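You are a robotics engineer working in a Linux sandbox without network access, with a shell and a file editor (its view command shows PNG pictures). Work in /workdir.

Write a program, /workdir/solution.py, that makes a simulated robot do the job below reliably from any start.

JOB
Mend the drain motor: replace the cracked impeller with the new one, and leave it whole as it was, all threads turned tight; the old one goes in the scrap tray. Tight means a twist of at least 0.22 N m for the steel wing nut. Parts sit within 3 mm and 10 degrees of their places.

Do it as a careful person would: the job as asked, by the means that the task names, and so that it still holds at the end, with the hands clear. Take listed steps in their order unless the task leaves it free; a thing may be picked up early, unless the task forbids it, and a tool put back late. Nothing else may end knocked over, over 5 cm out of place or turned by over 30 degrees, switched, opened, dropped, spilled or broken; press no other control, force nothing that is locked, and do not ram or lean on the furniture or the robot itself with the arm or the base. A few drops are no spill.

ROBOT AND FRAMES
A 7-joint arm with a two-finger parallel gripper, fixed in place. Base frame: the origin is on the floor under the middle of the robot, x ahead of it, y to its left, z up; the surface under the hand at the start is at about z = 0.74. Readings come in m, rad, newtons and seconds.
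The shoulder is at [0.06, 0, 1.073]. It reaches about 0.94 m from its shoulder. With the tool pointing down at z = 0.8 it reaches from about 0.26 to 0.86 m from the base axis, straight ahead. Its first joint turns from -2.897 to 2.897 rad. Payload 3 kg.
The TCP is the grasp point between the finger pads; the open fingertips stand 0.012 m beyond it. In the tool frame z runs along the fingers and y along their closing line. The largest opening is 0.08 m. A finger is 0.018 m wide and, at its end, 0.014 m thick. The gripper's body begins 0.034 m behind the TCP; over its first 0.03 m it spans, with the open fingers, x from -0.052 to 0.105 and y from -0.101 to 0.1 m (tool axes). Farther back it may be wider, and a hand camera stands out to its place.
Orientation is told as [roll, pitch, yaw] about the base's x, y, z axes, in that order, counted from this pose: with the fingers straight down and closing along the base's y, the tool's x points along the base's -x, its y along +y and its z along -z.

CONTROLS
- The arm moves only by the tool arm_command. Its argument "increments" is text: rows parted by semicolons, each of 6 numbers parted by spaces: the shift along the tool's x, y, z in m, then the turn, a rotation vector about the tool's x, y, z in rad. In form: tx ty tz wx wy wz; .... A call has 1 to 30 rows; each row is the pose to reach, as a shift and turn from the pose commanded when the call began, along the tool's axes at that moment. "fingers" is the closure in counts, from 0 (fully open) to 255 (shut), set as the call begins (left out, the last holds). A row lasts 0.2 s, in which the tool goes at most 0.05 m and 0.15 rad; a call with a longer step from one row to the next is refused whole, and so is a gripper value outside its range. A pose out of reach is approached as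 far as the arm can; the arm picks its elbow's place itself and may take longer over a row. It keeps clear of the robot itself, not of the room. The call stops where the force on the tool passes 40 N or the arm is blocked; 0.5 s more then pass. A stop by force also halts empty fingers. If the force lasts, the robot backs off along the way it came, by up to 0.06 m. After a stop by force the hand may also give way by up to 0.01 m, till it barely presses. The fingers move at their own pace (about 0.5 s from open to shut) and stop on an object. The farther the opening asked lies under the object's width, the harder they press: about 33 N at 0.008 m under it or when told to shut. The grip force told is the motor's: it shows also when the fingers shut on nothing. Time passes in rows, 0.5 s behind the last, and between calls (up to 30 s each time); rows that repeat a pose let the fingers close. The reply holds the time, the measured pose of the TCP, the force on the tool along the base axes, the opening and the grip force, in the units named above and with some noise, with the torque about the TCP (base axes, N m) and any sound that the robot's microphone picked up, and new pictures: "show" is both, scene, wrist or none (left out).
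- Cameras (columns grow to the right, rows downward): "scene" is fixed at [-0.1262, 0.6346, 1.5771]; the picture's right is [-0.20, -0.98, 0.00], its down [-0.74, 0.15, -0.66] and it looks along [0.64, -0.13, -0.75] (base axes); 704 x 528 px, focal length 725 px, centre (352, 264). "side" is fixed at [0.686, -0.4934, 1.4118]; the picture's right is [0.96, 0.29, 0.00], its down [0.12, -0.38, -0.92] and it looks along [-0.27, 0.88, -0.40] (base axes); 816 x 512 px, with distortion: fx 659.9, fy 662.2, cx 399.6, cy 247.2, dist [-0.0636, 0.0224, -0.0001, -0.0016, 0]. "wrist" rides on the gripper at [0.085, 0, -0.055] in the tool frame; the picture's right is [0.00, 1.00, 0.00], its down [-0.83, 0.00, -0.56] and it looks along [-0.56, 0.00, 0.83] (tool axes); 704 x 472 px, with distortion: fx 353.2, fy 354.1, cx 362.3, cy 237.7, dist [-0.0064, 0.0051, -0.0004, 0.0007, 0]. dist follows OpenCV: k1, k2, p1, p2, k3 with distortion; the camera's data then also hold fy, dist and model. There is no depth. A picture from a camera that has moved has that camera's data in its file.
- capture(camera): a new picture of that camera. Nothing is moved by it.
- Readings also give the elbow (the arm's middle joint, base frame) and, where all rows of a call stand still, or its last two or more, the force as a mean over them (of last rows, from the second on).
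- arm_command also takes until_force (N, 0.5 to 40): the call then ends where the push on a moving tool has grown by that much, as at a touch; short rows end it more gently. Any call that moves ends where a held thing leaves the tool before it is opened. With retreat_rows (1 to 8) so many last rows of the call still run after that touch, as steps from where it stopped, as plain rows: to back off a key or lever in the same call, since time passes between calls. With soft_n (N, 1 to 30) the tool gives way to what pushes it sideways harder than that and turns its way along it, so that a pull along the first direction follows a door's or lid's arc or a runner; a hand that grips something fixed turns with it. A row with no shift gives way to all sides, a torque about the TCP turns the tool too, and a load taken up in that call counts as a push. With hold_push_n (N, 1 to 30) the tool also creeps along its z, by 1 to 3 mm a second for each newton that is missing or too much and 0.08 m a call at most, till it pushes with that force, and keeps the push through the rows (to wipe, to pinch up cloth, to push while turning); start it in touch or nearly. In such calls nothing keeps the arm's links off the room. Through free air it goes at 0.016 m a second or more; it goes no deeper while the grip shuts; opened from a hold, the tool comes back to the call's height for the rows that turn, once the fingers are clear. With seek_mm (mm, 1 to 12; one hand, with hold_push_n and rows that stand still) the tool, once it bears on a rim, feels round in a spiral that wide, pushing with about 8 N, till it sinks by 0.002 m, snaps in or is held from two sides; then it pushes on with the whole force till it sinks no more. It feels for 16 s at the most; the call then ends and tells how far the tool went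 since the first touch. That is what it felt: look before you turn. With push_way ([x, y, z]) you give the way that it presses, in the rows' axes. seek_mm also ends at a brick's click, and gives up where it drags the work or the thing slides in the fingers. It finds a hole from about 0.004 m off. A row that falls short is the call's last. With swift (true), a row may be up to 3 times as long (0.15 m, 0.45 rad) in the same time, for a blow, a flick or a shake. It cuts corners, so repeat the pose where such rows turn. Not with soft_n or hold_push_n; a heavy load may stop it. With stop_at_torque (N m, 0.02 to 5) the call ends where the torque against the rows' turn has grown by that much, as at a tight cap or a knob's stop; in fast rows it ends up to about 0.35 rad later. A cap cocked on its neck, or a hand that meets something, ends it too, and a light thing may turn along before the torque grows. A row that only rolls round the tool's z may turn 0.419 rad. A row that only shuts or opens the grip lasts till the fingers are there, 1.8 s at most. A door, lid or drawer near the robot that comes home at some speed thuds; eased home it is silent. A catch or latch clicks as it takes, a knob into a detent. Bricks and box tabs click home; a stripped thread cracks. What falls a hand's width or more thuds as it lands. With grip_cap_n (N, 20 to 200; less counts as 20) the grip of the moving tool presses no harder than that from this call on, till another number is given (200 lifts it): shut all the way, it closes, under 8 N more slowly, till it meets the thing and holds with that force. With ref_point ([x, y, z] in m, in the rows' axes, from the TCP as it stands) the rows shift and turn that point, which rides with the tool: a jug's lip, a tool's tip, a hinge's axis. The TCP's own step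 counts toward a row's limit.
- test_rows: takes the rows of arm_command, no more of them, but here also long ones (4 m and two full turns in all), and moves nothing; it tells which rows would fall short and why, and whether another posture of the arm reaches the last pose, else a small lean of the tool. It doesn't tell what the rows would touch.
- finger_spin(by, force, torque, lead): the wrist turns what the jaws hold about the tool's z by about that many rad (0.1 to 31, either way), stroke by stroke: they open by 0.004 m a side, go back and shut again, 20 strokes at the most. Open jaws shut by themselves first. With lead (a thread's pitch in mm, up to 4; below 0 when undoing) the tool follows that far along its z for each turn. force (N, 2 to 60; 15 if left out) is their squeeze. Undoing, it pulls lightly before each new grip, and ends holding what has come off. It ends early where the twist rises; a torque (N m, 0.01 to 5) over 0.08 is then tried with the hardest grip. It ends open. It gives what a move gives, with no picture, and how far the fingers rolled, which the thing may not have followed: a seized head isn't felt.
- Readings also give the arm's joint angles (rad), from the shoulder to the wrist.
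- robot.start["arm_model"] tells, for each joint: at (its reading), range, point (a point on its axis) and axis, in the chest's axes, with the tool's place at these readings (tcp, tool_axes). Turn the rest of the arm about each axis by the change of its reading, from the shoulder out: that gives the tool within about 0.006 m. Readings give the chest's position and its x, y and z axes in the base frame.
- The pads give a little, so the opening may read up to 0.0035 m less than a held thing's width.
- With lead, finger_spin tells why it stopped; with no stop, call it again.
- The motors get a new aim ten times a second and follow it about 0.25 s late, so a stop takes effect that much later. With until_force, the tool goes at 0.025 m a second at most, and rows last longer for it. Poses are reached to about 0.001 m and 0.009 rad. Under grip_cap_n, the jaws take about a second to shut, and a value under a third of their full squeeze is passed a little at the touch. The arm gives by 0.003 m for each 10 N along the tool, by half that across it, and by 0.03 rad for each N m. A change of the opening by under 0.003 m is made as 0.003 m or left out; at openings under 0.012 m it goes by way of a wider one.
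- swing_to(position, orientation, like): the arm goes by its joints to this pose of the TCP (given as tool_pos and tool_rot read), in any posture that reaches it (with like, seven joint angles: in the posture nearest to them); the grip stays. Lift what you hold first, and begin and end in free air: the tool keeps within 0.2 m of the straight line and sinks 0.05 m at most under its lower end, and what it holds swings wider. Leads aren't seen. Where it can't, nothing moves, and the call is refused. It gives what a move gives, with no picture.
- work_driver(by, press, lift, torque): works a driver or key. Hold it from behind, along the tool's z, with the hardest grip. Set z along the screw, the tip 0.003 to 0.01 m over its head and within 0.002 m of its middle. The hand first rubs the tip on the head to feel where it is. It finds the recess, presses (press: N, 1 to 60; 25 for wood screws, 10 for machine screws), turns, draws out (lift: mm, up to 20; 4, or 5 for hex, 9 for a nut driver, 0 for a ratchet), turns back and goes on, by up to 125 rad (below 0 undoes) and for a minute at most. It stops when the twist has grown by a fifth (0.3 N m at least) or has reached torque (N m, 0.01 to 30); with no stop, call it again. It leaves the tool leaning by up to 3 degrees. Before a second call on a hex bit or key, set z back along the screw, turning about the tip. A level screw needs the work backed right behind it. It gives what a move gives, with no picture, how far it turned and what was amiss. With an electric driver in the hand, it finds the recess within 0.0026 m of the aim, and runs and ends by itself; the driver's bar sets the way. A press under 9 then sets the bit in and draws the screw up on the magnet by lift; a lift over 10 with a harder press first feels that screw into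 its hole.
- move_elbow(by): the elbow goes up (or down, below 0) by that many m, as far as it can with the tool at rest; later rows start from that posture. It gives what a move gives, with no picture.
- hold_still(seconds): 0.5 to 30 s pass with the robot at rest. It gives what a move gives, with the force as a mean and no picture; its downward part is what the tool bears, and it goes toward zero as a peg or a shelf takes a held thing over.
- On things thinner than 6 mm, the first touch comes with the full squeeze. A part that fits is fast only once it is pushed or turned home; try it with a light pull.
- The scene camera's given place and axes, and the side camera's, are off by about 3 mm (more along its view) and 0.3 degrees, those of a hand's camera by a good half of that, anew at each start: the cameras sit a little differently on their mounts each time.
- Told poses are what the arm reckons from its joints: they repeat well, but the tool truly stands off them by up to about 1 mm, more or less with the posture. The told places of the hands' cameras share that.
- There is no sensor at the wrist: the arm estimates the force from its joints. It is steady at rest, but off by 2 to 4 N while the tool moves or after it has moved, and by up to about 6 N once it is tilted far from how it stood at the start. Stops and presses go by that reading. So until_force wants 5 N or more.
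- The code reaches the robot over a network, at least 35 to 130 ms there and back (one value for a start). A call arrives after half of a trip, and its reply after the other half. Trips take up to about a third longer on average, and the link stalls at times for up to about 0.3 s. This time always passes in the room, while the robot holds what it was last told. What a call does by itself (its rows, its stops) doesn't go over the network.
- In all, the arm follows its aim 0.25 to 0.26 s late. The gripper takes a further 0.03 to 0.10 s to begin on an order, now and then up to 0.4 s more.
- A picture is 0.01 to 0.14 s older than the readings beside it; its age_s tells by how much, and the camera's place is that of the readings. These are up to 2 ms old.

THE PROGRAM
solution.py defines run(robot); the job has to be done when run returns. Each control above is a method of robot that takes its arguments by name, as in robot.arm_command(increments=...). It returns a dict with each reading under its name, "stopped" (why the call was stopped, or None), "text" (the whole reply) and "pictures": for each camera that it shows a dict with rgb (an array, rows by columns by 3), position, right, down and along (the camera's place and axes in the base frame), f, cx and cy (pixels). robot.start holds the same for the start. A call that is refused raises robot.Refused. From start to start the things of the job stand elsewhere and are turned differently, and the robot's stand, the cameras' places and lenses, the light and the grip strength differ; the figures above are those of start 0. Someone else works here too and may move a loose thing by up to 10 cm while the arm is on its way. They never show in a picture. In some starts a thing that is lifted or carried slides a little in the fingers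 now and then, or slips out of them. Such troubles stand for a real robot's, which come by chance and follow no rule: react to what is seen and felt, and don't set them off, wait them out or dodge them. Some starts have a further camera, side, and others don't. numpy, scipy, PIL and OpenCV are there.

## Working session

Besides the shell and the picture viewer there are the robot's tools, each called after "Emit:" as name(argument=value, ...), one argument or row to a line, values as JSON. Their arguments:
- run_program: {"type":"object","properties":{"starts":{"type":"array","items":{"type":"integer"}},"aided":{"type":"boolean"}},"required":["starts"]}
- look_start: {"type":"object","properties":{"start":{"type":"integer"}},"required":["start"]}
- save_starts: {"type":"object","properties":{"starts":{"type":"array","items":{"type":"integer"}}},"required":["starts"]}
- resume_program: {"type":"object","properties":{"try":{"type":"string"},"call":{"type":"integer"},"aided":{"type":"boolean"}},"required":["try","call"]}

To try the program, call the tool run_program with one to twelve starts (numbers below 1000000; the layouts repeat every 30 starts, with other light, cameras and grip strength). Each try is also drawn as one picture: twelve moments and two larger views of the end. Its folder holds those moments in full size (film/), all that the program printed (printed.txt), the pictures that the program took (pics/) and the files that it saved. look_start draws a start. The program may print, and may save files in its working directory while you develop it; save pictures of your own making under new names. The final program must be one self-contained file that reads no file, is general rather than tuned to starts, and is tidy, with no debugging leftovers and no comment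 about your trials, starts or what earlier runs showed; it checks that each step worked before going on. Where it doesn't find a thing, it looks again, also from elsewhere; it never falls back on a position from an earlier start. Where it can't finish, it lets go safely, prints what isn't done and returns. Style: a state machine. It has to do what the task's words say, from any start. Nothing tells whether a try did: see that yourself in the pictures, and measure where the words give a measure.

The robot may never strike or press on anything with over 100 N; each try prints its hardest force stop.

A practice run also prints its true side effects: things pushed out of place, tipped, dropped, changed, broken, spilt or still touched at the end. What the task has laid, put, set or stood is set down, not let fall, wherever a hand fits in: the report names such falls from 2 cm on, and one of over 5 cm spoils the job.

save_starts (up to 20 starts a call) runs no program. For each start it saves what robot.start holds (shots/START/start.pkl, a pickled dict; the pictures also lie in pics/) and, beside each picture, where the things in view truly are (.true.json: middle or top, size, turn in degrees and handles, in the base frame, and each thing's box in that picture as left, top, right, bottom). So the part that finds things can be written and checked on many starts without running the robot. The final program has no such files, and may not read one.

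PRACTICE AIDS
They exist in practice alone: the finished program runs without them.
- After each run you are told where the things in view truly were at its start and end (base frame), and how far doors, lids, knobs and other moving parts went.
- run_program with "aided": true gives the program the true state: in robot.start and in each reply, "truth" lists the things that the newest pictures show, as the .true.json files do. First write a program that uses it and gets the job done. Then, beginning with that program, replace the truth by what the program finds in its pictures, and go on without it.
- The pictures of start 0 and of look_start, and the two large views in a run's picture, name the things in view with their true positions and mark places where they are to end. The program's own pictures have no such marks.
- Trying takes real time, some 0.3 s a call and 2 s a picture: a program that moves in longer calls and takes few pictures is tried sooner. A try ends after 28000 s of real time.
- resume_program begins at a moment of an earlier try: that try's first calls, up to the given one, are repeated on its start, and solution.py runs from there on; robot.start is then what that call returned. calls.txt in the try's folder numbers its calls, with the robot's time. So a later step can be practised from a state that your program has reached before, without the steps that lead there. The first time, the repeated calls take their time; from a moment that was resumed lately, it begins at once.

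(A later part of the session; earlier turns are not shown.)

```bash
cd /workdir && ls && cat mk.sh && wc -l src/*.py && cat src/a_head.py src/b_geom.py src/c_models.py
```

```text
D.json
__pycache__
ba.py
base.py
base2.py
cam.py
dims.py
ds_nut.pkl
e1.py
e2.py
e3.py
e4.py
e5.py
e6.py
e7.py
e8.py
e9.py
lay.py
lib.py
mk.sh
mkds.py
mont.py
o.png
o1
o2
ov.py
pics
runs
shc.py
shots
solution.py
src
src_v1
start0
summ.py
sumr.py
t1.py
t10.py
t11.py
t12.py
t13.py
t14.py
t15.py
t16.py
t2.py
t3.py
t4.py
t5.py
t6.py
t7.py
t8.py
v
wl.py
x.npy
cd /workdir; cat src/{a_head,b_geom,c_models,d_view,e_arm,f_plan,g_job,z_dev}.py > solution.py; python3 -m py_compile solution.py
   27 src/a_head.py
  183 src/b_geom.py
   84 src/c_models.py
  245 src/d_view.py
  127 src/e_arm.py
  337 src/f_plan.py
  495 src/g_job.py
   25 src/x_survey.py
   43 src/z_dev.py
 1566 total
"""Mends the drain motor: swaps its cracked impeller for the new one.

The parts are found by matching edge models of them against camera pictures.
A state machine takes the pump apart, changes the impeller and builds the pump
up again; each state checks its result by sight or by feel.
"""
from contextlib import suppress
from dataclasses import dataclass, replace
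from enum import Enum
from functools import cache
from itertools import islice, product
from operator import itemgetter

import cv2
import numpy as np
from scipy.spatial.transform import Rotation

MM = 0.001
UP = np.array([0.0, 0.0, 1.0])
LEVEL = np.array([1.0, 1.0, 0.0])
BENCH = 0.74

# How far a pose may be off before a fit: shift along and turn about x, y, z.
ON_A_LEVEL = np.array([0.02, 0.02, 0.0, 0.0, 0.0, 0.3])
ANY_WAY = np.array([0.01, 0.01, 0.01, 0.2, 0.2, 0.2])
IN_THE_FINGERS = np.array([0.004, 0.0005, 0.004, 0.01, 0.2, 0.2])
MOUNT_SPREAD = np.array([0.003, 0.003, 0.005, 0.005, 0.005, 0.005])


# ---------------------------------------------------------------- geometry

def pose(position=(0.0, 0.0, 0.0), yaw=0.0, rotvec=None):
    """A 4 x 4 pose from a position and either a yaw or a rotation vector."""
    matrix = np.eye(4)
    matrix[:3, :3] = Rotation.from_rotvec(yaw * UP if rotvec is None else rotvec).as_matrix()
    matrix[:3, 3] = position
    return matrix


def apply(matrix, points):
    return np.asarray(points) @ matrix[:3, :3].T + matrix[:3, 3]


def shifted(matrix, shift):
    return pose(shift) @ matrix


def nudged(matrix, change):
    """The pose shifted by change[:3] and turned in place by change[3:], in base axes."""
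    result = pose(rotvec=change[3:]) @ matrix
    result[:3, 3] = matrix[:3, 3] + change[:3]
    return result


def turn_of(matrix):
    return Rotation.from_matrix(matrix[:3, :3]).as_rotvec()


def yaw_of(matrix):
    return np.arctan2(matrix[1, 0], matrix[0, 0])


def tilt_of(matrix):
    return np.arccos(np.clip(matrix[2, 2], -1, 1))


def apart(first, second):
    """The level distance between two poses."""
    return np.linalg.norm(first[:2, 3] - second[:2, 3])


def turn_between(first, second):
    return np.linalg.norm(turn_of(first @ np.linalg.inv(second)))


def wrap(angle, period=2 * np.pi):
    return (angle + period / 2) % period - period / 2


def unit(vectors):
    return vectors / np.maximum(np.linalg.norm(vectors, axis=-1, keepdims=True), 1e-12)


def grid(centre, radius, step):
    """Level points in a circle round a centre."""
    line = np.arange(-np.floor(radius / step), np.floor(radius / step) + 1) * step
    points = np.stack(np.meshgrid(line, line, [0.0]), axis=-1).reshape(-1, 3)
    return points[np.linalg.norm(points, axis=1) <= radius] + [centre[0], centre[1], 0.0]


def all_round(placed, period=2 * np.pi, step=0.13):
    """The pose turned about the upright through the origin, for all yaws of one period."""
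    count = int(np.ceil(period / step))
    return [pose(yaw=period * (number - count // 2) / count) @ placed for number in range(count)]


class Prism:
    """A convex outline drawn out along one axis; lengths are given in mm."""

    def __init__(self, outline, low, high, axis=2, tint=0, smooth=False, drawn=True):
        outline = np.asarray(outline, float) * MM
        order = np.roll([0, 1, 2], axis + 1)
        count = len(outline)
        bottom = np.c_[outline, np.full(count, low * MM)]
        top = np.c_[outline, np.full(count, high * MM)]
        side = np.roll(outline, -1, axis=0) - outline
        outward = np.c_[unit(np.c_[side[:, 1], -side[:, 0]]), np.zeros(count)]
        caps = np.tile(UP, (count, 1))
        self.corners = np.r_[bottom, top][:, order]
        self.normals = np.r_[outward, [UP, -UP]][:, order]
        self.offsets = np.r_[np.sum(outward * bottom, axis=1), high * MM, -low * MM]
        self.starts = np.r_[top, bottom, bottom][:, order]
        self.ends = np.r_[np.roll(top, -1, axis=0), np.roll(bottom, -1, axis=0), top][:, order]
        self.faces = np.stack([np.r_[outward, outward, outward][:, order],
                               np.r_[caps, -caps, np.roll(outward, 1, axis=0)][:, order]])
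        self.sharp = np.r_[np.ones(2 * count, bool), np.full(count, not smooth)]
        self.flat, self.tint, self.drawn = high == low, tint, drawn

    def samples(self, spacing):
        """Points along the edges with their tangents, their two faces and their kind."""
        edges = np.arange(len(self.starts) // (3 if self.flat else 1))
        along = self.ends - self.starts
        counts = np.maximum(1, np.round(np.linalg.norm(along[edges], axis=1) / spacing)).astype(int)
        index = np.repeat(edges, counts)
        share = np.concatenate([(np.arange(count) + 0.5) / count for count in counts])
        points = self.starts[index] + share[:, None] * along[index]
        inner = points + 0.2 * (self.corners.mean(axis=0) - points)
        return (points, unit(along[index]), self.faces[0, index], self.faces[1, index],
                self.sharp[index], inner, np.full(len(index), self.tint))

    def blocks(self, eye, points):
        """Which of the points this prism hides from the eye."""
        rate = (points - eye) @ self.normals.T
        room = self.offsets - 0.25 * MM - self.normals @ eye
        cut = room / np.where(np.abs(rate) < 1e-12, 1e-12, rate)
        enter = np.where(rate < 0, cut, 0.0).max(axis=1)
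        leave = np.where(rate < 0, 1.0, cut).min(axis=1)
        return enter < np.minimum(leave, 1.0)

    def distance(self, points):
        """A lower bound of the points' distance from the prism, below 0 inside it."""
        return (points @ self.normals.T - self.offsets).max(axis=-1)


def box(x, y, z, **options):
    return Prism([(x[0], y[0]), (x[1], y[0]), (x[1], y[1]), (x[0], y[1])], *z, **options)


def rod(radius, low, high, at=(0, 0), **options):
    angles = np.linspace(0, 2 * np.pi, 32 if radius > 8 else 20, endpoint=False)
    return Prism(at + radius * np.c_[np.cos(angles), np.sin(angles)], low, high, smooth=True, **options)


def disc(radius, height, at=(0, 0), **options):
    return rod(radius, height, height, at, **options)


def mirrored(outline):
    return (np.asarray(outline) * [-1, 1])[::-1]


class Shape:
    """A rigid part made of prisms, with sample points along its edges."""

    def __init__(self, prisms, spacing):
        self.solids = [prism for prism in prisms if not prism.flat]
        drawn = [prism.samples(spacing * MM) for prism in prisms if prism.drawn]
        (self.points, self.tangents, self.left, self.right,
         self.sharp, self.inner, self.tints) = map(np.concatenate, zip(*drawn))
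        self.corners = np.concatenate([solid.corners for solid in self.solids])
        frame = np.concatenate([self.corners, *(solid.samples(4 * MM)[0] for solid in self.solids)])
        self.frame = frame[np.unique(np.round(frame / (3 * MM)), axis=0, return_index=True)[1]]
        self.low, self.high = self.corners.min(axis=0), self.corners.max(axis=0)
        self.radius = np.linalg.norm(self.high - self.low) / 2

    def hides(self, placed, eye, points):
        back = np.linalg.inv(placed)
        eye, points = apply(back, eye), apply(back, points)
        return np.any([solid.blocks(eye, points) for solid in self.solids], axis=0)

    def distance(self, placed, points, limit=0.05):
        """Each point's distance from the part, as far as the limit."""
        points = apply(np.linalg.inv(placed), points)
        near = np.all((points > self.low - limit) & (points < self.high + limit), axis=1)
        result = np.full(len(points), limit)
        if near.any():
            result[near] = np.minimum(limit, np.min([solid.distance(points[near]) for solid in self.solids], axis=0))
        return result

    def facing_edges(self, placed, eye):
        """Indices of the edge samples that are creases or contours as seen from the eye."""
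        towards = apply(np.linalg.inv(placed), eye) - self.points
        left = np.sum(towards * self.left, axis=1) > 0
        right = np.sum(towards * self.right, axis=1) > 0
        return np.flatnonzero(np.where(self.sharp, left | right, left != right))


def gap(movers, obstacles, limit=0.03):
    """The least distance between two lists of (shape, pose), as far as the limit."""
    least = limit
    for shape, placed in movers:
        for other, where in obstacles:
            near = other.distance(where, apply(placed, shape.frame), limit).min()
            if near < limit or shape.radius > other.radius:
                least = min(least, near, shape.distance(placed, apply(where, other.frame), limit).min())
    return least


def lowest(things):
    return min(apply(placed, shape.corners)[:, 2].min() for shape, placed in things)


# ------------------------------------------------------------------ models
# The pump's frame has its origin on the bench under the shaft, and x away from the outlet.
# The hand's frame has its origin at the TCP, z up the wrist and x away from the camera.

GREY, RED, YELLOW, BROWN, ANY = 1, 2, 4, 8, 16
SIDES = (1, -1)
PLATE_TOP, STUD_SPACING, STUD_TOP, SHAFT_FOOT, SHAFT_TOP, NUT_SEAT = 84, 58, 132.7, 86, 103.5, 122
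THREAD, TRAY_FLOOR = 6, 4


def stand_prisms():
    prisms = [box((-48, 48), (-80, 80), (0, 12.4)), box((-38, 33), (-31, 31), (12, 60), drawn=False),
              rod(42, 76, PLATE_TOP), disc(31.8, 84.3), disc(38.2, 84.3), disc(7.2, SHAFT_FOOT),
              box((-3, 3), (-3, 3), (SHAFT_FOOT, SHAFT_TOP)), box((-56, -39), (-7, 7), (77, PLATE_TOP), tint=YELLOW)]
    for side in SIDES:
        prisms += [disc(3.6, 12.9, (37.7, side * 69)), disc(3.6, 12.9, (-37.7, side * 69)),
                   box((-33.4, 33.4), sorted((side * 30.7, side * 54.8)), (12.4, 61)),
                   box((-10.4, 10.4), sorted((side * 38, side * 68.2)), (76, PLATE_TOP)),
                   rod(2.9, PLATE_TOP, STUD_TOP, (0, side * STUD_SPACING))]
    return prisms


def cover_prisms(foot=0):
    top = foot + 37.7
    prisms = [rod(39, foot, top, tint=GREY), rod(14.3, top, foot + 70, tint=GREY), disc(10.9, foot + 70),
              rod(11.1, -70, -36, (0, foot + 18), axis=0), rod(12.1, -64, -56, (0, foot + 18), axis=0, tint=YELLOW)]
    for side in SIDES:
        prisms += [rod(9.9, foot, top, (0, side * STUD_SPACING), tint=GREY), disc(3.7, top, (0, side * STUD_SPACING)),
                   box((-3, 3), sorted((side * 37, side * 50)), (foot, top))]
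    return prisms


def nut_prisms():
    wing = [(6.2, 1.7), (12.6, 3.7), (18.9, 12.1), (19.1, 21), (14.2, 21), (5.6, 11)]
    return [rod(7.3, 0, 10.9), disc(3.5, 10.9),
            Prism(wing, -1.4, 1.4, axis=0), Prism(mirrored(wing), -1.4, 1.4, axis=0)]


def impeller_prisms(tint):
    prisms = [rod(26, 0, 2.2, tint=tint), box((-7.2, 7.2), (-7.2, 7.2), (2.2, 28), tint=tint)]
    for side in SIDES:
        span = sorted((side * 7.2, side * 25.8))
        prisms += [box(span, (-1.4, 1.4), (2.2, 14.3)), box((-1.4, 1.4), span, (2.2, 14.3))]
    return prisms


def tray_prisms():
    def rim(half_x, half_y, radius):
        angles = (np.arange(4)[:, None] + np.linspace(0, 1, 4)).ravel() * np.pi / 2
        corners = np.repeat([(1, 1), (-1, 1), (-1, -1), (1, -1)], 4, axis=0) * [half_x - radius, half_y - radius]
        return Prism(corners + radius * np.c_[np.cos(angles), np.sin(angles)], 27, 27, tint=RED)

    prisms = [rim(58.3, 43.5, 11), box((-58, 58), (-43, 43), (0, TRAY_FLOOR), drawn=False)]
    for side in SIDES:
        prisms += [box(sorted((side * 55, side * 59)), (-44, 44), (0, 26), drawn=False),
                   box((-59, 59), sorted((side * 40, side * 44)), (0, 26), drawn=False)]
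    return prisms


def finger_prisms(pad=0):
    return [box((-9 - pad, 9 + pad), (0, 14 + pad), (-12 - pad, 9 + pad)),
            Prism([(0, 9), (15 + pad, 5), (27 + pad, 36), (9, 36)], -10 - pad, 10 + pad, axis=0)]


STAND = Shape(stand_prisms(), 3)
COVER = Shape(cover_prisms(), 3)
PUMP = Shape(stand_prisms() + cover_prisms(PLATE_TOP), 3)
NUT = Shape(nut_prisms(), 1)
OLD_IMPELLER = Shape(impeller_prisms(BROWN), 2)
NEW_IMPELLER = Shape(impeller_prisms(GREY), 2)
TRAY = Shape(tray_prisms(), 3)
LEAFLET = Shape([Prism([(0, 0), (265, 139), (0, 193)], -210, 210, axis=1)], 20)
FINGER = Shape(finger_prisms(), 20)
FINGER_SHADOW = Shape(finger_prisms(1), 20)
HAND = Shape([box((-21, 21), (-103, 103), (34, 60)), box((-32, 32), (-103, 103), (50, 125)),
              box((30, 52), (-17, 17), (45, 85)), box((-105, -68), (-13, 13), (42, 83)),
              box((-90, -30), (-13, 13), (70, 105)), box((-40, 40), (0, 90), (115, 150)), rod(48, 105, 260)], 20)
WRIST = Shape([rod(55, -90, 90, axis=1)], 20)


def fingers_at(hand, opening, shape=FINGER):
    return [(shape, hand @ pose(yaw=turn) @ pose((0, opening / 2, 0))) for turn in (0, np.pi)]
```

```bash
cd /workdir && cat src/d_view.py src/e_arm.py
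```

```text
# ------------------------------------------------------------------ vision

class View:
    """One picture, freed of distortion, with its camera, its edges and its colours."""

    BINS = 12
    EDGE = 0.02
    WOOD = (0.19, 0.29)     # the bench's log(red / green) and log(green / blue), to balance the colours by

    def __init__(self, picture, mount=np.eye(4), blockers=(), frame=np.eye(4)):
        self.focal = np.array([picture["f"], picture.get("fy", picture["f"])])
        self.centre = np.array([picture["cx"], picture["cy"]]) - 0.5
        lens = np.array([[self.focal[0], 0, self.centre[0]], [0, self.focal[1], self.centre[1]], [0, 0, 1]])
        rgb = np.asarray(picture["rgb"], np.float32)
        self.size = np.array(rgb.shape[1::-1])
        maps = cv2.initUndistortRectifyMap(lens, np.array(picture.get("dist", np.zeros(5)), float),
                                           None, lens, rgb.shape[1::-1], cv2.CV_32FC1)
        rgb = cv2.remap(rgb, *maps, cv2.INTER_CUBIC, borderMode=cv2.BORDER_REPLICATE)
        self.rgb = cv2.GaussianBlur(np.clip(rgb, 0, 255), (0, 0), 0.8)
        told = pose(picture["position"])
        told[:3, :3] = np.array([picture["right"], picture["down"], picture["along"]]).T
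        self.told = np.linalg.inv(frame) @ told
        self.camera = self.told @ mount
        self.blockers = list(blockers)
        tone = np.log(self.rgb + 30)
        self.dx = cv2.Sobel(tone, cv2.CV_32F, 1, 0, scale=1 / 8)
        self.dy = cv2.Sobel(tone, cv2.CV_32F, 0, 1, scale=1 / 8)
        red, green, blue = np.moveaxis(np.log(self.rgb + 4), -1, 0)
        warm, sandy = red - green, green - blue
        wood = (np.abs(warm - self.WOOD[0]) < 0.12) & (np.abs(sandy - self.WOOD[1]) < 0.13)
        if wood.mean() > 0.1:
            warm, sandy = warm - np.median(warm[wood]) + self.WOOD[0], sandy - np.median(sandy[wood]) + self.WOOD[1]
        self.tints = (ANY + GREY * ((warm + sandy < 0.27) & (np.abs(warm) < 0.2)) + RED * (warm > 0.55)
                      + YELLOW * ((sandy > 0.5) & (warm < 0.4) & (warm > 0) & (sandy > 2 * warm))
                      + BROWN * ((warm > 0.1) & (warm < 0.4) & (sandy > 0.18))).astype(np.uint8)

    @property
    def eye(self):
        return self.camera[:3, 3]

    def project(self, points, camera=None):
        camera = self.camera if camera is None else camera
        local = (points - camera[:3, 3]) @ camera[:3, :3]
        return self.centre + self.focal * local[..., :2] / np.maximum(local[..., 2:], 1e-3)

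    def scale(self, point):
        """Pixels per metre at a point."""
        return self.focal[0] / max((point - self.eye) @ self.camera[:3, 2], 0.03)

    def inside(self, pixels, border=3):
        return np.all((pixels >= border) & (pixels < self.size - 1 - border), axis=-1)

    def cells(self, pixels):
        column, row = np.moveaxis(np.clip(np.round(pixels), 0, self.size - 1).astype(int), -1, 0)
        return row, column

    def tinted(self, points, tint):
        """Which points are in the picture at a spot of this colour."""
        pixels = self.project(points)
        return self.inside(pixels) & (self.tints[self.cells(pixels)] & tint > 0)

    def shows(self, points, blockers=()):
        """Which points lie in the picture and are not hidden."""
        seen = self.inside(self.project(points))
        for shape, where in (*self.blockers, *blockers):
            seen[seen] = ~shape.hides(where, self.eye, points[seen])
        return seen

    def outline(self, shape, placed, blockers=(), most=600):
        """The part's visible edge samples: their indices, pixels and normals, and the share in view."""
        index = shape.facing_edges(placed, self.eye)
        index = index[np.linspace(0, len(index) - 1, min(len(index), most)).astype(int)]
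        index = index[~shape.hides(placed, self.eye, apply(placed, shape.points[index]))]
        seen = self.shows(apply(placed, shape.points[index]), blockers)
        index = index[seen]
        pixels = self.project(apply(placed, shape.points[index]))
        along = unit(self.project(apply(placed, shape.points[index] + 0.1 * MM * shape.tangents[index])) - pixels)
        return index, pixels, np.c_[-along[:, 1], along[:, 0]], seen.sum() / max(len(seen), 1)

    def responses(self, slack):
        """For each edge direction, how much it stands out within so many pixels."""
        xx, xy, yy = (np.mean(a * b, axis=2) for a, b in ((self.dx, self.dx), (self.dx, self.dy), (self.dy, self.dy)))
        strength = (xx + yy) / (xx + yy + self.EDGE ** 2)
        direction = np.arctan2(2 * xy, xx - yy)
        patch = np.ones((2 * slack + 1, 2 * slack + 1), np.uint8)
        maps = np.array([cv2.dilate(strength * np.maximum(np.cos(direction - angle), 0) ** 4, patch)
                         for angle in np.arange(self.BINS, dtype=np.float32) * 2 * np.pi / self.BINS])
        return maps - 0.7 * maps.mean(axis=0)

    def nearest_edges(self, pixels, normals, reach):
        """Offsets along the normals to the likeliest edges, and the trust in each."""
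        steps = np.arange(-reach - 1, reach + 1.01, 0.5)
        lines = (pixels[:, None] + steps[:, None] * normals[:, None]).astype(np.float32)
        dx, dy = (cv2.remap(image, lines, None, cv2.INTER_LINEAR) for image in (self.dx, self.dy))
        nx, ny = normals[:, :1, None], normals[:, 1:, None]
        across = np.sqrt(np.mean((dx * nx + dy * ny) ** 2, axis=2))
        along = np.sqrt(np.mean((dx * ny - dy * nx) ** 2, axis=2))
        before, middle, after = across[:, :-2], across[:, 1:-1], across[:, 2:]
        peak = (middle >= before) & (middle > after) & (middle > 1.5 * along[:, 1:-1])
        strength = peak * middle / (middle + self.EDGE)
        best = np.argmax(strength * np.exp(-0.5 * (steps[1:-1] / reach) ** 2), axis=1)
        at = np.arange(len(pixels)), best
        bend = np.minimum(before[at] - 2 * middle[at] + after[at], -1e-9)
        return steps[1:-1][best] + 0.25 * np.clip((before[at] - after[at]) / bend, -1, 1), strength[at]

    def tint_share(self, shape, index, inner):
        """The share of the part's coloured samples that show their colour at the given points."""
        tints = shape.tints[index]
        hits = (self.tints[self.cells(self.project(inner))] & tints) > 0
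        return (hits.sum(axis=-1) + 1) / (np.count_nonzero(tints) + 1)

    def match(self, shape, placed, blockers=()):
        """How well the picture bears out the part at this pose, from 0 to 1."""
        index, pixels, normals, share = self.outline(shape, placed, blockers)
        if len(index) < 20:
            return 0.0
        leeway = 0.8 + 0.3 * MM * self.scale(placed[:3, 3])
        offsets, trust = self.nearest_edges(pixels, normals, np.ceil(2 * leeway))
        edges = np.mean(np.minimum(trust / 0.4, 1) * np.exp(-0.5 * (offsets / leeway) ** 2))
        return edges * self.tint_share(shape, index, apply(placed, shape.inner[index])) ** 0.5 * min(1, share / 0.4)


def refine(views, shape, placed, spread, slack, blockers=(), mount=None):
    """Fits a part's pose to the edges in the views.

    spread tells how far the pose may be off (shift and turn, base axes) and slack
    how far its edges may be, in metres. With a mount, the hand camera's mount is
    fitted too. Gives the pose and the mount.
    """
    spread = np.r_[spread, MOUNT_SPREAD if mount is not None else np.zeros(6)]
    free = np.flatnonzero(spread)
    change = np.zeros(12)

    def posed(values):
        return nudged(placed, values[:6]), None if mount is None else nudged(mount, values[6:])

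    def pixels_of(view, points, values):
        where, mounted = posed(values)
        return view.project(apply(where, points), None if mounted is None else view.told @ mounted)

    for share in (1, 1, 0.5, 0.25, 0, 0):
        where, mounted = posed(change)
        rows = []
        for view in views:
            if mounted is not None:
                view.camera = view.told @ mounted
            index, pixels, normals, _ = view.outline(shape, where, blockers)
            if len(index):
                reach = np.ceil(max(2, share * slack * view.scale(where[:3, 3])))
                offsets, trust = view.nearest_edges(pixels, normals, reach)
                slopes = [np.sum((pixels_of(view, shape.points[index], change + 1e-6 * step) - pixels) * normals, axis=1)
                          for step in np.eye(12)[free]]
                rows.append((np.transpose(slopes) / 1e-6, offsets, trust, np.full(len(index), reach)))
        if not rows:
            break
        slopes, offsets, trust, reach = map(np.concatenate, zip(*rows))
        step = np.zeros(len(free))
        for width in (1.0, 0.6, 0.4, 0.4, 0.4):
            weights = trust ** 2 / (1 + ((slopes @ step - offsets) / (width * reach)) ** 2) ** 2 / reach ** 2
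            step = np.linalg.solve(slopes.T @ (slopes * weights[:, None]) + np.diag(spread[free] ** -2.0),
                                   slopes.T @ (weights * offsets) - change[free] / spread[free] ** 2)
        change[free] += step
    return posed(change)


def best_fits(view, shape, guesses, spread, slack, blockers=()):
    """Refines each guess; gives (match, pose) pairs, the best first."""
    fits = [refine([view], shape, guess, spread, slack, blockers)[0] for guess in guesses]
    return sorted(((view.match(shape, placed, blockers), placed) for placed in fits), key=itemgetter(0), reverse=True)


def search(view, shape, anchor, rests, centre, radius, blockers=(), tries=6):
    """Looks for a part in a circle; gives (match, pose) pairs, the best first.

    rests are the poses that the part may have, up to a level shift. anchor is a
    point of the part and the colour that the picture must show there.
    """
    step = min(0.07 * shape.radius, 8 * MM)
    point, tint = np.asarray(anchor[0]) * MM, anchor[1]
    spots = grid(centre, radius + np.linalg.norm(point), step)
    coloured = cv2.dilate(view.tints & tint, np.ones((3, 3), np.uint8))
    responses, tiles, found = cache(view.responses), {}, []
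    for rest in rests:
        offset = apply(rest, point)
        level = round(offset[2], 3)
        if level not in tiles:
            likely = spots[coloured[view.cells(view.project(spots + level * UP))] > 0]
            likely = likely[view.shows(likely + level * UP, blockers)]
            tile = np.unique(np.round(likely / (0.25 * (view.eye[2] - level))), axis=0, return_inverse=True)[1].ravel()
            tiles[level] = [likely[tile == number] for number in np.unique(tile)]
        for places in tiles[level]:
            places = places[np.linalg.norm((places - offset - centre) * LEVEL, axis=1) <= radius]
            if not len(places):
                continue
            middle = places.mean(axis=0)
            placed = shifted(rest, middle - offset * LEVEL)
            index, _, normals, _ = view.outline(shape, placed, most=240)
            if len(index) < 20:
                continue
            shifts = (places - middle)[:, None]
            pixels = view.project(apply(placed, shape.points[index]) + shifts)
            bins = np.round(np.arctan2(normals[:, 1], normals[:, 0]) * view.BINS / np.pi).astype(int) % view.BINS
            slack = int(np.ceil(1.5 ** np.round(np.log(0.7 * step * view.scale(placed[:3, 3])) / np.log(1.5))))
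            scores = np.mean(responses(slack)[(bins, *view.cells(pixels))] * view.inside(pixels), axis=1)
            scores *= view.tint_share(shape, index, apply(placed, shape.inner[index]) + shifts)
            found.append((scores.max(), shifted(placed, shifts[scores.argmax(), 0])))
    chosen = []
    for _, placed in sorted(found, key=itemgetter(0), reverse=True):
        if len(chosen) < tries and all(apart(placed, other) > 4 * step or turn_between(placed, other) > 0.3 for other in chosen):
            chosen.append(placed)
    fits = best_fits(view, shape, chosen, ON_A_LEVEL, 2 * step, blockers)
    for changes in (np.outer(np.arange(-3, 4) * 0.12, np.eye(6)[5]), np.pad(grid((0, 0), 2.2 * step, 1.5 * step), [(0, 0), (0, 3)])):
        nearby = [nudged(placed, change) for _, placed in fits[:1] for change in changes]
        fits[:1] = best_fits(view, shape, nearby, ON_A_LEVEL, step, blockers)[:1]
    return fits


def find_leaflets(views, pump):
    """The leaflets behind the pump, by the long edges where the bench turns white."""
    step = 3 * MM
    depths, widths = np.arange(0.06, 0.33, step), np.arange(-0.8, 0.5, step)
    points = apply(pump, np.stack(np.meshgrid(depths, widths, [0.0], indexing="ij"), axis=-1)[:, :, 0])
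    before, behind = (points + pump[:3, 0] * shift for shift in (-7 * MM, 5 * MM))
    edge = np.any([view.tinted(before, BROWN) & view.tinted(behind, GREY) for view in views], axis=0)
    bench = np.any([view.tinted(behind, BROWN) for view in views], axis=0)
    evidence = np.float32(np.where(edge, 1.0, -0.5 * bench))
    length = int((LEAFLET.high[1] - LEAFLET.low[1]) / step)
    leaflets = []
    for _ in range(2):
        lines = []
        for yaw in np.radians(np.arange(-10, 10.5, 1.0)):
            line = np.zeros((2 * int(length * 0.1) + 1, length), np.float32)
            across = np.arange(length)
            line[len(line) // 2 - np.round(np.tan(yaw) * (across - length // 2)).astype(int), across] = 1 / length
            support = cv2.filter2D(evidence, -1, line, borderType=cv2.BORDER_CONSTANT)
            support = cv2.blur(support, (1, 3))
            row, column = np.unravel_index(support.argmax(), support.shape)
            lines.append((support[row, column], depths[row], widths[column], yaw))
        support, depth, width, yaw = max(lines)
        if support > 0.15:
            leaflets.append((LEAFLET, pump @ pose((depth, width, 0), yaw)))
            evidence[:, np.abs(widths - width) < LEAFLET.high[1]] = -0.2
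    return leaflets


# --------------------------------------------------------------------- arm

class Trouble(Exception):
    """A step did not work out."""


class Arm:
    """Moves the hand by poses and keeps track of the pose that was last commanded."""

    TOOL_AXES = np.array([-1.0, 1.0, -1.0])
    ROW_SHIFT, ROW_TURN, ROW_ROLL, MOST_ROWS = 0.04, 0.13, 0.4, 30
    WRIST_UP, WRIST_ASIDE, REACH = 0.21, 0.088, (0.2, 0.705)
    ROLL_MARGIN = 0.45

    def __init__(self, robot):
        self.robot = robot
        model = robot.start["arm_model"]
        self.shoulder = np.add(robot.start["chest position"], model["point"][0])
        self.roll_middle = np.mean(model["range"][6])
        self.roll_room = np.ptp(model["range"][6]) / 2 - self.ROLL_MARGIN
        self.read(robot.start)
        self.aim = self.hand
        self.opening = self.width

    def read(self, reply):
        self.reply = reply
        self.hand = pose(reply["tool_pos"], rotvec=Rotation.from_euler("xyz", reply["tool_rot"]).as_rotvec())
        self.width = reply["width"]
        return reply

    def azimuth(self, hand):
        return np.arctan2(*(hand[:3, 3] - self.shoulder)[1::-1])

    def easy_yaw(self, hand):
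        """The yaw at which the wrist joint is in the middle of its range at this place."""
        return self.azimuth(hand) - self.roll_middle

    def roll_off(self, hand):
        return wrap(yaw_of(hand) - self.easy_yaw(hand))

    def wrist(self, hand):
        """The pose of the joint that bends the wrist, with y along its axis."""
        towards = np.arctan2(*apply(np.linalg.inv(hand), self.shoulder)[1::-1])
        return hand @ pose(yaw=towards) @ pose((self.WRIST_ASIDE, 0, self.WRIST_UP))

    def reaches(self, hand):
        reach = np.linalg.norm(self.wrist(hand)[:3, 3] - self.shoulder)
        return self.REACH[0] < reach < self.REACH[1] and abs(self.roll_off(hand)) < self.roll_room

    def line(self, start, end, shift=ROW_SHIFT, turn=ROW_TURN):
        """Poses along a straight move, turning the way that the wrist joint allows."""
        swing = wrap(self.azimuth(end) - self.azimuth(start)) + self.roll_off(end) - self.roll_off(start)
        lean = turn_of(np.linalg.inv(pose(yaw=swing) @ start) @ end)
        way = end[:3, 3] - start[:3, 3]
        count = int(max(1, np.ceil(np.linalg.norm(way) / shift), np.ceil((abs(swing) + np.linalg.norm(lean)) / turn)))
        return [nudged(start, share * np.r_[way, swing * UP]) @ pose(rotvec=share * lean)
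                for share in np.arange(1, count + 1) / count]

    @staticmethod
    def arc(start, axis, angle, rise, step=ROW_TURN):
        """Poses of a screw motion about the z of the pose axis."""
        count = int(max(1, np.ceil(abs(angle) / step)))
        return [axis @ pose(share * rise * UP, share * angle) @ np.linalg.inv(axis) @ start
                for share in np.arange(1, count + 1) / count]

    def follow(self, poses, opening=None, **options):
        """Runs through the poses; tells whether something stopped the move."""
        if opening is not None:
            self.opening = opening
            options["fingers"] = int(round(255 * (1 - opening / 0.08)))
        while poses:
            back, rows = np.linalg.inv(self.aim), []
            for target in poses[:self.MOST_ROWS]:
                step = back @ target
                turn = turn_of(step)
                if rows and np.linalg.norm(turn - rows[-1][1]) > np.pi:
                    turn -= 2 * np.pi * unit(turn)
                rows.append((step[:3, 3], turn))
                if np.linalg.norm(turn) > 3.2:
                    break
            text = "; ".join(" ".join(f"{value:.6f}" for value in np.ravel(row * self.TOOL_AXES)) for row in rows)
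            stopped = self.read(self.robot.arm_command(increments=text, **options))["stopped"]
            self.aim = self.hand if stopped or "hold_push_n" in options else poses[len(rows) - 1]
            if stopped:
                return True
            poses = poses[len(rows):]
        return False

    def move(self, *targets, opening=None, gently=False):
        """Moves through free air by way of the targets."""
        poses = []
        for start, end in zip((self.aim, *targets), targets):
            poses += self.line(start, end, self.ROW_SHIFT / (2 if gently else 1)) + [end]
        stopped = self.follow(poses, opening)
        error = np.r_[self.hand[:3, 3] - self.aim[:3, 3], turn_of(self.hand @ np.linalg.inv(self.aim))]
        if stopped or np.linalg.norm(error[:3]) > 5 * MM or np.linalg.norm(error[3:]) > 0.05:
            self.aim = self.hand
            raise Trouble(f"the hand did not arrive ({self.reply['stopped']})")
        self.aim = nudged(self.aim, 0.4 * error)

    def feel(self, target, force=6):
        """Moves slowly towards the target; tells whether the hand touched something."""
        return self.follow(self.line(self.aim, target, shift=4 * MM), until_force=force)

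    def seek(self, force):
        """Feels round for the way down."""
        way = self.aim[:3, :3].T @ -UP * self.TOOL_AXES
        self.follow([self.aim] * 5, hold_push_n=force, seek_mm=4, push_way=[float(value) for value in way])

    def grip(self, opening):
        self.follow([self.aim], opening)

    def twist(self):
        """The torque about the upright that the resting hand bears."""
        return np.mean([self.read(self.robot.hold_still(seconds=0.5))["wrist_torque"][2] for _ in range(4)])

    def raise_elbow(self):
        """Brings the elbow back up where it has drifted to one side."""
        aside = np.cross(unit((self.hand[:3, 3] - self.shoulder) * LEVEL), self.reply["elbow"] - self.shoulder)[2]
        if abs(aside) > 0.12:
            self.read(self.robot.move_elbow(by=0.3))

    def picture(self):
        self.follow([self.aim], show="wrist")
        return self.reply["pictures"]["wrist"]
```

```bash
cd /workdir && cat src/f_plan.py
```

```text
# ------------------------------------------------------------------- parts

class Place(Enum):
    PUMP = "fast on the pump"
    STUD = "loose on its stud"
    BENCH = "on the bench"
    TRAY = "in the scrap tray"
    HAND = "in the hand"
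    ASTRAY = "astray"
    LOST = "not found"


@dataclass
class Grip:
    """A way to hold a part: the hand's pose in the part's frame, and the part's width there."""

    hand: np.ndarray
    width: float
    awkward: float      # below 1 where the part can be fitted in this grip

    @property
    def opening(self):
        return self.width + 17 * MM

    @property
    def plain(self):
        return self.awkward < 1


def grips_at(point, yaws, width, awkward):
    return [Grip(pose(np.array(point) * MM, np.radians(yaw)), width * MM, awkward) for yaw in yaws]


@dataclass(eq=False)
class Part:
    """A loose thing: its model, how it is held, where it belongs and where it is."""

    name: str
    shape: Shape
    anchor: tuple               # a point (mm) and its colour, to look for
    period: float               # the turn after which it looks the same
    place: Place
    grips: list = ()
    sides: tuple = ()           # the sides it can fall on: tilt and azimuth in degrees
    seat: np.ndarray = None     # its pose in the pump's frame
    entry: float = 0.0          # how far over its seat it meets the stud or the shaft
    pose: np.ndarray = None

    def middle(self, placed):
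        return apply(placed, self.shape.high[2] / 2 * UP)

    def rests(self, height):
        """The poses in which it can lie on a surface at this height."""
        rests = all_round(pose(height * UP), self.period)
        for tilt, azimuth in np.radians(self.sides).reshape(-1, 2):
            tipped = pose(rotvec=(0, tilt, 0)) @ pose(yaw=-azimuth)
            rests += all_round(shifted(tipped, (height - lowest([(self.shape, tipped)])) * UP), step=0.2)
        return rests


def wing_nut(name, side):
    grips = grips_at((0, 0, 15), (90, -90), 13.5, 0) + grips_at((0, 0, 16), (0, 180), 38, 1.5)
    return Part(name, NUT, ((0, 0, 12), ANY), np.pi, Place.PUMP, grips, ((90, 0), (120, 0)),
                pose(np.array([0, side * STUD_SPACING, NUT_SEAT]) * MM), (STUD_TOP - NUT_SEAT) * MM)


def impeller(name, shape, tint, place):
    grips = grips_at((0, 0, 28.5), range(0, 360, 90), 14.8, 0) + grips_at((0, 0, 3), range(0, 360, 45), 52, 2)
    grips += grips_at((0, 0, 28.5), (yaw for yaw in range(0, 360, 6) if yaw % 90), 20, 1)
    return Part(name, shape, ((0, 0, 20), tint), np.pi / 2, place, grips, ((123, 45), (144, 0), (180, 0), (91, 0)),
                pose(SHAFT_FOOT * MM * UP), (SHAFT_TOP - SHAFT_FOOT) * MM)


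def cover():
    grips = [grip for yaw in range(-180, 180, 15) for grip in grips_at((0, 0, 58), [yaw], 27, abs(yaw) / 240)]
    grips += grips_at((-52, 0, 18), (0, 180), 22, 2)
    sides = [(180, 0), (127, 0), (90, 0)]
    for side in SIDES:
        grips += grips_at((0, side * STUD_SPACING, 19), (90, -90), 20, 2)
        sides += [(135, side * 140), (129, side * 32), (90, side * 28), (90, side * 130)]
    return Part("cover", COVER, ((0, 0, 45), GREY), 2 * np.pi, Place.PUMP, grips, tuple(sides),
                pose(PLATE_TOP * MM * UP), (STUD_TOP - PLATE_TOP) * MM)


# ---------------------------------------------------------------- planning

class Workplace:
    """What stands on the bench, and the ways for the hand among it."""

    MARGIN = 5 * MM
    HOVER = 0.09
    CEILING = BENCH + 0.41
    STANCES = [pose(rotvec=(0, np.radians(lean), 0)) for lean in (0, 5, -5, 10, -10, 15, -15, 22, -22, 30, -30, 40, 48)]
    PERCHES = (PLATE_TOP, SHAFT_TOP, NUT_SEAT, STUD_TOP)

    def __init__(self, arm):
        self.arm = arm
        self.pump = None
        self.leaflets = []
        self.survey = []
        self.failed_hands = []
        self.false_sightings = []
        self.nuts = [wing_nut("left wing nut", 1), wing_nut("right wing nut", -1)]
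        self.cover = cover()
        self.old = impeller("cracked impeller", OLD_IMPELLER, ANY, Place.PUMP)
        self.new = impeller("new impeller", NEW_IMPELLER, GREY, Place.LOST)
        self.tray = Part("scrap tray", TRAY, ((45, 0, 20), RED), np.pi, Place.LOST)
        self.parts = [*self.nuts, self.cover, self.old, self.tray, self.new]

    def others(self, part=None):
        return [other for other in self.parts if other is not part and other.place not in (Place.HAND, Place.LOST)]

    def things(self, without=None):
        """All that stands about, as (shape, pose)."""
        return [(STAND, self.pump), *self.leaflets, *((part.shape, part.pose) for part in self.others(without))]

    def is_over_pump(self, placed):
        return apart(placed, self.pump) < 0.1 and placed[2, 3] > BENCH + 0.06

    def is_in_tray(self, part):
        return self.tray.place == Place.BENCH and np.all(
            np.abs(apply(np.linalg.inv(self.tray.pose), part.middle(part.pose))) < TRAY.high)

    def is_vacant(self, part, placed):
        """Tells whether the part may be at this pose, as no other thing is."""
        middle = part.middle(placed)
        return STAND.distance(self.pump, middle[None])[0] > -4 * MM and all(
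            np.linalg.norm(other.middle(other.pose) - middle) > 0.015
            for other in self.others(part) if other is not self.tray and part is not self.tray)

    def find(self, view, part, rests, centre, radius):
        found = search(view, part.shape, part.anchor, rests, centre, radius, self.things(part))
        return [pair for pair in found if self.is_vacant(part, pair[1])]

    def locate(self, part, views, centre, radius):
        """The likeliest pose of a part that may lie anyhow, and how well two of the views bear it out."""
        perches = [rest for height in self.PERCHES for rest in part.rests(BENCH + height * MM)]
        guesses = []
        for view in views:
            guesses += self.find(view, part, part.rests(BENCH), centre, radius)[:3]
            if part.grips and np.linalg.norm((centre - self.pump[:3, 3]) * LEVEL) < radius:
                guesses += self.find(view, part, perches, self.pump[:3, 3], 0.07)[:3]
        best, things = (0.0, None), self.things(part)
        for _, placed in guesses:
            for slack in (6 * MM, 2 * MM):
                placed = refine(views, part.shape, placed, ANY_WAY, slack, things)[0]
            match = np.mean(sorted(view.match(part.shape, placed, things) for view in views)[-2:])
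            log('  cand', round(float(_), 2), round(float(match), 2), part.middle(placed).round(3), np.degrees(tilt_of(placed)).round())
            match -= 0.05 * sum(apart(placed, other) < 0.01 for other in self.false_sightings)
            if match > best[0] and self.is_vacant(part, placed):
                best = (match, placed)
        return best

    def settle(self, part, placed):
        """Takes a measured pose for a part and works out which place that is."""
        upright = tilt_of(placed) < 0.15
        bottom = lowest([(part.shape, placed)])
        part.pose, part.place = placed, Place.ASTRAY
        if part is self.tray or (bottom < BENCH + 5 * MM and not self.is_in_tray(part)):
            part.pose = shifted(placed, (BENCH - bottom) * UP)
            if upright or part is self.tray:
                part.pose, part.place = pose(placed[:3, 3] * LEVEL + BENCH * UP, yaw_of(placed)), Place.BENCH
        elif part is self.old and self.is_in_tray(part):
            part.place = Place.TRAY
        elif upright and apart(placed, self.pump @ part.seat) < 3 * MM:
            off = np.linalg.inv(self.pump @ part.seat) @ placed
            if part in self.nuts and off[2, 3] < part.entry + 3 * MM:
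                part.pose, part.place = self.pump @ part.seat @ pose(max(0, off[2, 3]) * UP, yaw_of(off)), Place.STUD
            elif abs(off[2, 3]) < 3 * MM and abs(wrap(yaw_of(off), part.period)) < 0.1:
                part.pose, part.place = self.pump @ part.seat, Place.PUMP

    def movers(self, hand, opening, load=None):
        """The fingers, the hand, the wrist and the load, which is a shape and its pose in the hand."""
        return [*fingers_at(hand, opening), (HAND, hand), (WRIST, self.arm.wrist(hand)),
                *([(load[0], hand @ load[1])] if load else [])]

    def room(self, hand, opening, part):
        """The least gap while the open hand comes down on the part along its own z."""
        obstacles = self.things(part)
        movers = self.movers(hand, opening)
        if not all(self.arm.reaches(hand @ pose(back * UP)) for back in (0, self.HOVER)):
            return 0.0
        if lowest(movers[:2]) < BENCH + 1.9 * MM or lowest(movers[2:]) < BENCH + self.MARGIN:
            return 0.0
        least = gap(movers[2:], obstacles)
        if least <= 0 or gap(movers[:2], obstacles) < 1.5 * MM:
            return 0.0
        for back in np.linspace(0, self.HOVER, 5)[1:]:
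            least = min(least, gap(self.movers(hand @ pose(back * UP), opening), obstacles))
        return least

    def effort(self, hand):
        """What speaks against a hand pose: a long roll of the wrist, or a failure there."""
        failures = sum(np.abs(hand - other)[:3, :3].max() < 0.2 and apart(hand, other) < 0.02 for other in self.failed_hands)
        return 0.05 * abs(self.arm.roll_off(hand) - self.arm.roll_off(self.arm.aim)) + 0.7 * failures

    def grip_options(self, part):
        """(cost, grip) for the ways to take the part as it lies."""
        grips, back = list(part.grips), np.linalg.inv(part.pose)
        if part.place in (Place.PUMP, Place.STUD):
            return [(grip.awkward + self.effort(part.pose @ grip.hand), grip) for grip in grips if grip.plain]
        for turn in all_round(np.eye(4), step=0.27):
            corners = apply(turn.T @ part.pose, part.shape.corners)
            low, high = corners.min(axis=0), corners.max(axis=0)
            grips.append(Grip(back @ turn @ pose((low + high) / 2), (high - low)[1], 8))
        options = []
        for grip in grips:
            jaws = part.pose @ grip.hand
            if abs(jaws[2, 1]) > 0.35 or grip.opening > 0.08:
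                continue
            steepest = jaws @ pose(rotvec=(0, np.arctan2(jaws[2, 0], jaws[2, 2]), 0))
            for stance in self.STANCES:
                hand = steepest @ stance
                held = np.linalg.inv(back @ hand)
                tipped = min(tilt_of(other @ held) for other in self.STANCES if other[0, 2] > -0.4)
                for rise in np.array([0, 4, 7, 9.7]) * MM:
                    plain = part.place == Place.BENCH and rise == 0 and tilt_of(stance) == 0
                    awkward = grip.awkward if plain else max(1, grip.awkward) + tilt_of(stance) + 30 * rise + 4 * tipped
                    options.append((awkward + self.effort(hand), Grip(back @ shifted(hand, rise * UP), grip.width, awkward)))
        return options

    def grip_for(self, part):
        """The best way to take the part."""
        best, itself = (np.inf, None), [(part.shape, part.pose)]
        for cost, grip in sorted(self.grip_options(part), key=lambda option: option[0]):
            if cost >= best[0]:
                break
            hand = part.pose @ grip.hand
            room = self.room(hand, grip.opening, part)
            cost += 200 * max(0, 0.012 - room)
            if room > 3 * MM and cost < best[0] and all(
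                    gap(self.movers(hand @ pose(back * UP), opening), itself) > 0
                    for back, opening in ((0, grip.width + 4 * MM), (0, grip.opening), (0.02, grip.opening))):
                best = (cost, grip)
        if best[1] is None:
            raise Trouble(f"the hand has no room at the {part.name}")
        hand = part.pose @ best[1].hand
        log('grip', part.name, 'room', round(self.room(hand, best[1].opening, part) / MM, 1), 'awk', round(best[1].awkward, 2), 'w', round(best[1].width / MM), np.degrees([wrap(yaw_of(hand) - yaw_of(self.pump)), -np.arcsin(hand[2, 0])]).round())
        return best[1]

    def roomy(self, hands, opening, part):
        return (hand for hand in sorted(hands, key=self.effort) if self.room(hand, opening, part) > self.MARGIN)

    def seating_for(self, part, held, opening):
        """A hand pose that brings the held part to its seat."""
        seat = self.pump @ part.seat
        yaws = np.arange(0, 2 * np.pi, part.period)
        if part in self.nuts:
            yaws = [self.arm.easy_yaw(seat) + np.pi / 2 + yaw_of(held) - yaw_of(seat)]
        for hand in self.roomy([seat @ pose(yaw=yaw) @ np.linalg.inv(held) for yaw in yaws], opening, part):
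            return hand
        raise Trouble(f"the hand has no room to fit the {part.name}")

    def placings(self, part, held, opening, spots):
        """Hand poses that set the held part down on one of the spots, those first that leave it most upright."""
        for stance in sorted(self.STANCES, key=lambda stance: tilt_of(stance @ held) + 0.5 * tilt_of(stance)):
            bottom = min(lowest([(part.shape, stance @ held)]), lowest(fingers_at(stance, opening)) - 2 * MM)
            centred = shifted(stance, -part.middle(stance @ held) * LEVEL - bottom * UP)
            for spot in spots:
                yield from self.roomy([shifted(hand, spot) for hand in all_round(centred, step=0.27)], opening, part)

    def scrapping_for(self, held, opening):
        """A hand pose that sets the held cracked impeller down in the tray."""
        spots = apply(self.tray.pose, np.array([(0, 0, TRAY_FLOOR), (15, 0, TRAY_FLOOR), (-15, 0, TRAY_FLOOR)]) * MM)
        for hand in self.placings(self.old, held, opening, spots):
            return hand
        raise Trouble("the hand has no room at the scrap tray")

    def claims(self, part):
        """The room that the hand will need at the other things on the bench."""
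        movers = []
        for other in self.others(part):
            with suppress(Trouble):
                if other is self.tray and self.old.place != Place.TRAY:
                    grip = self.old.grips[0]
                    movers += self.movers(self.scrapping_for(np.linalg.inv(grip.hand), grip.opening), grip.opening)
                elif other.grips and other.place == Place.BENCH:
                    grip = self.grip_for(other)
                    movers += self.movers(other.pose @ grip.hand, grip.opening)
        return movers

    def is_bare(self, points):
        blockers = [(PUMP, self.pump), *self.leaflets]
        return np.any([view.tinted(points, BROWN) & view.shows(points, blockers) for view in self.survey], axis=0)

    def free_spots(self, part):
        """Bare places on the bench that the part fits on, the handiest first."""
        spots = grid(self.pump[:3, 3], 0.3, 15 * MM) + BENCH * UP
        size = np.linalg.norm(part.shape.corners[:, :2], axis=1).max()
        room = np.min([shape.distance(where, spots + 5 * MM * UP, 0.2) for shape, where in self.things(part)], axis=0)
        spots = spots[room > size + 0.02]
        cost = np.abs(np.linalg.norm(spots - self.pump[:3, 3], axis=1) - 0.17)
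        cost += 2 * np.maximum(0, np.linalg.norm((spots - self.arm.shoulder) * LEVEL, axis=1) - 0.68)
        for other in self.others(part):
            wanted = 0.19 if self.cover in (part, other) else 0.13 if other is self.tray else 0.08
            if not self.is_over_pump(other.pose):
                cost += 5 * np.maximum(0, wanted - np.linalg.norm((spots - other.pose[:3, 3]) * LEVEL, axis=1))
        for hand in self.failed_hands:
            cost += np.linalg.norm(spots - hand[:3, 3], axis=1) < size + 0.03
        patch = grid((0, 0), max(size + 0.015, 0.05), 8 * MM)
        return (spot for spot in spots[np.argsort(cost)] if np.mean(self.is_bare(spot + patch)) > 0.95)

    def parking_for(self, part, held, opening):
        """A hand pose that stands the held part on the bench, where it is easy to take again and in nobody's way."""
        spots, claims = list(islice(self.free_spots(part), 60)), self.claims(part)
        for wanted in (3 * self.MARGIN, self.MARGIN):
            for hand in islice(self.placings(part, held, opening, spots), 400):
                stood = self.stood(part, hand @ held, BENCH)
                if gap([(part.shape, stood)], claims) > wanted - self.MARGIN and any(
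                        self.room(stood @ grip.hand, grip.opening, part) > wanted for grip in part.grips if grip.awkward < 0.2):
                    return hand
        raise Trouble(f"there is no free place for the {part.name}")

    @staticmethod
    def stood(part, placed, floor):
        """The pose that a part takes when it is let go and comes to stand."""
        return pose(part.middle(placed) * LEVEL + floor * UP, yaw_of(placed))

    def clearance(self, hand, opening, load):
        movers = self.movers(hand, opening, load)
        return min(gap(movers, self.things()), lowest(movers) - BENCH)

    def route(self, target, opening, load=None):
        """Waypoints to the target: straight if it is near, or else up, across at the lowest clear height, and down."""
        start = self.arm.aim
        ends = [self.clearance(hand, opening, load) for hand in (start, target)]
        wanted = min([3 * self.MARGIN, *(0.7 * room for room in ends if room > 0)])
        ways = [[start, target]] if np.linalg.norm(target[:3, 3] - start[:3, 3]) < 0.07 else []
        for height in np.arange(max(start[2, 3], target[2, 3]), self.CEILING + 0.03, 0.02):
            ways.append([*(shifted(hand, (height - hand[2, 3]) * UP) for hand in (start, target)), target])
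        for way in ways:
            hands = [hand for leg in zip(way, way[1:]) for hand in self.arm.line(*leg, shift=0.015, turn=0.15)]
            if all(self.clearance(hand, opening, load) > wanted for hand in hands):
                return [point for point, before in zip(way, (start, *way)) if not np.allclose(point, before)] or [target]
        raise Trouble("there is no clear way for the hand")
```

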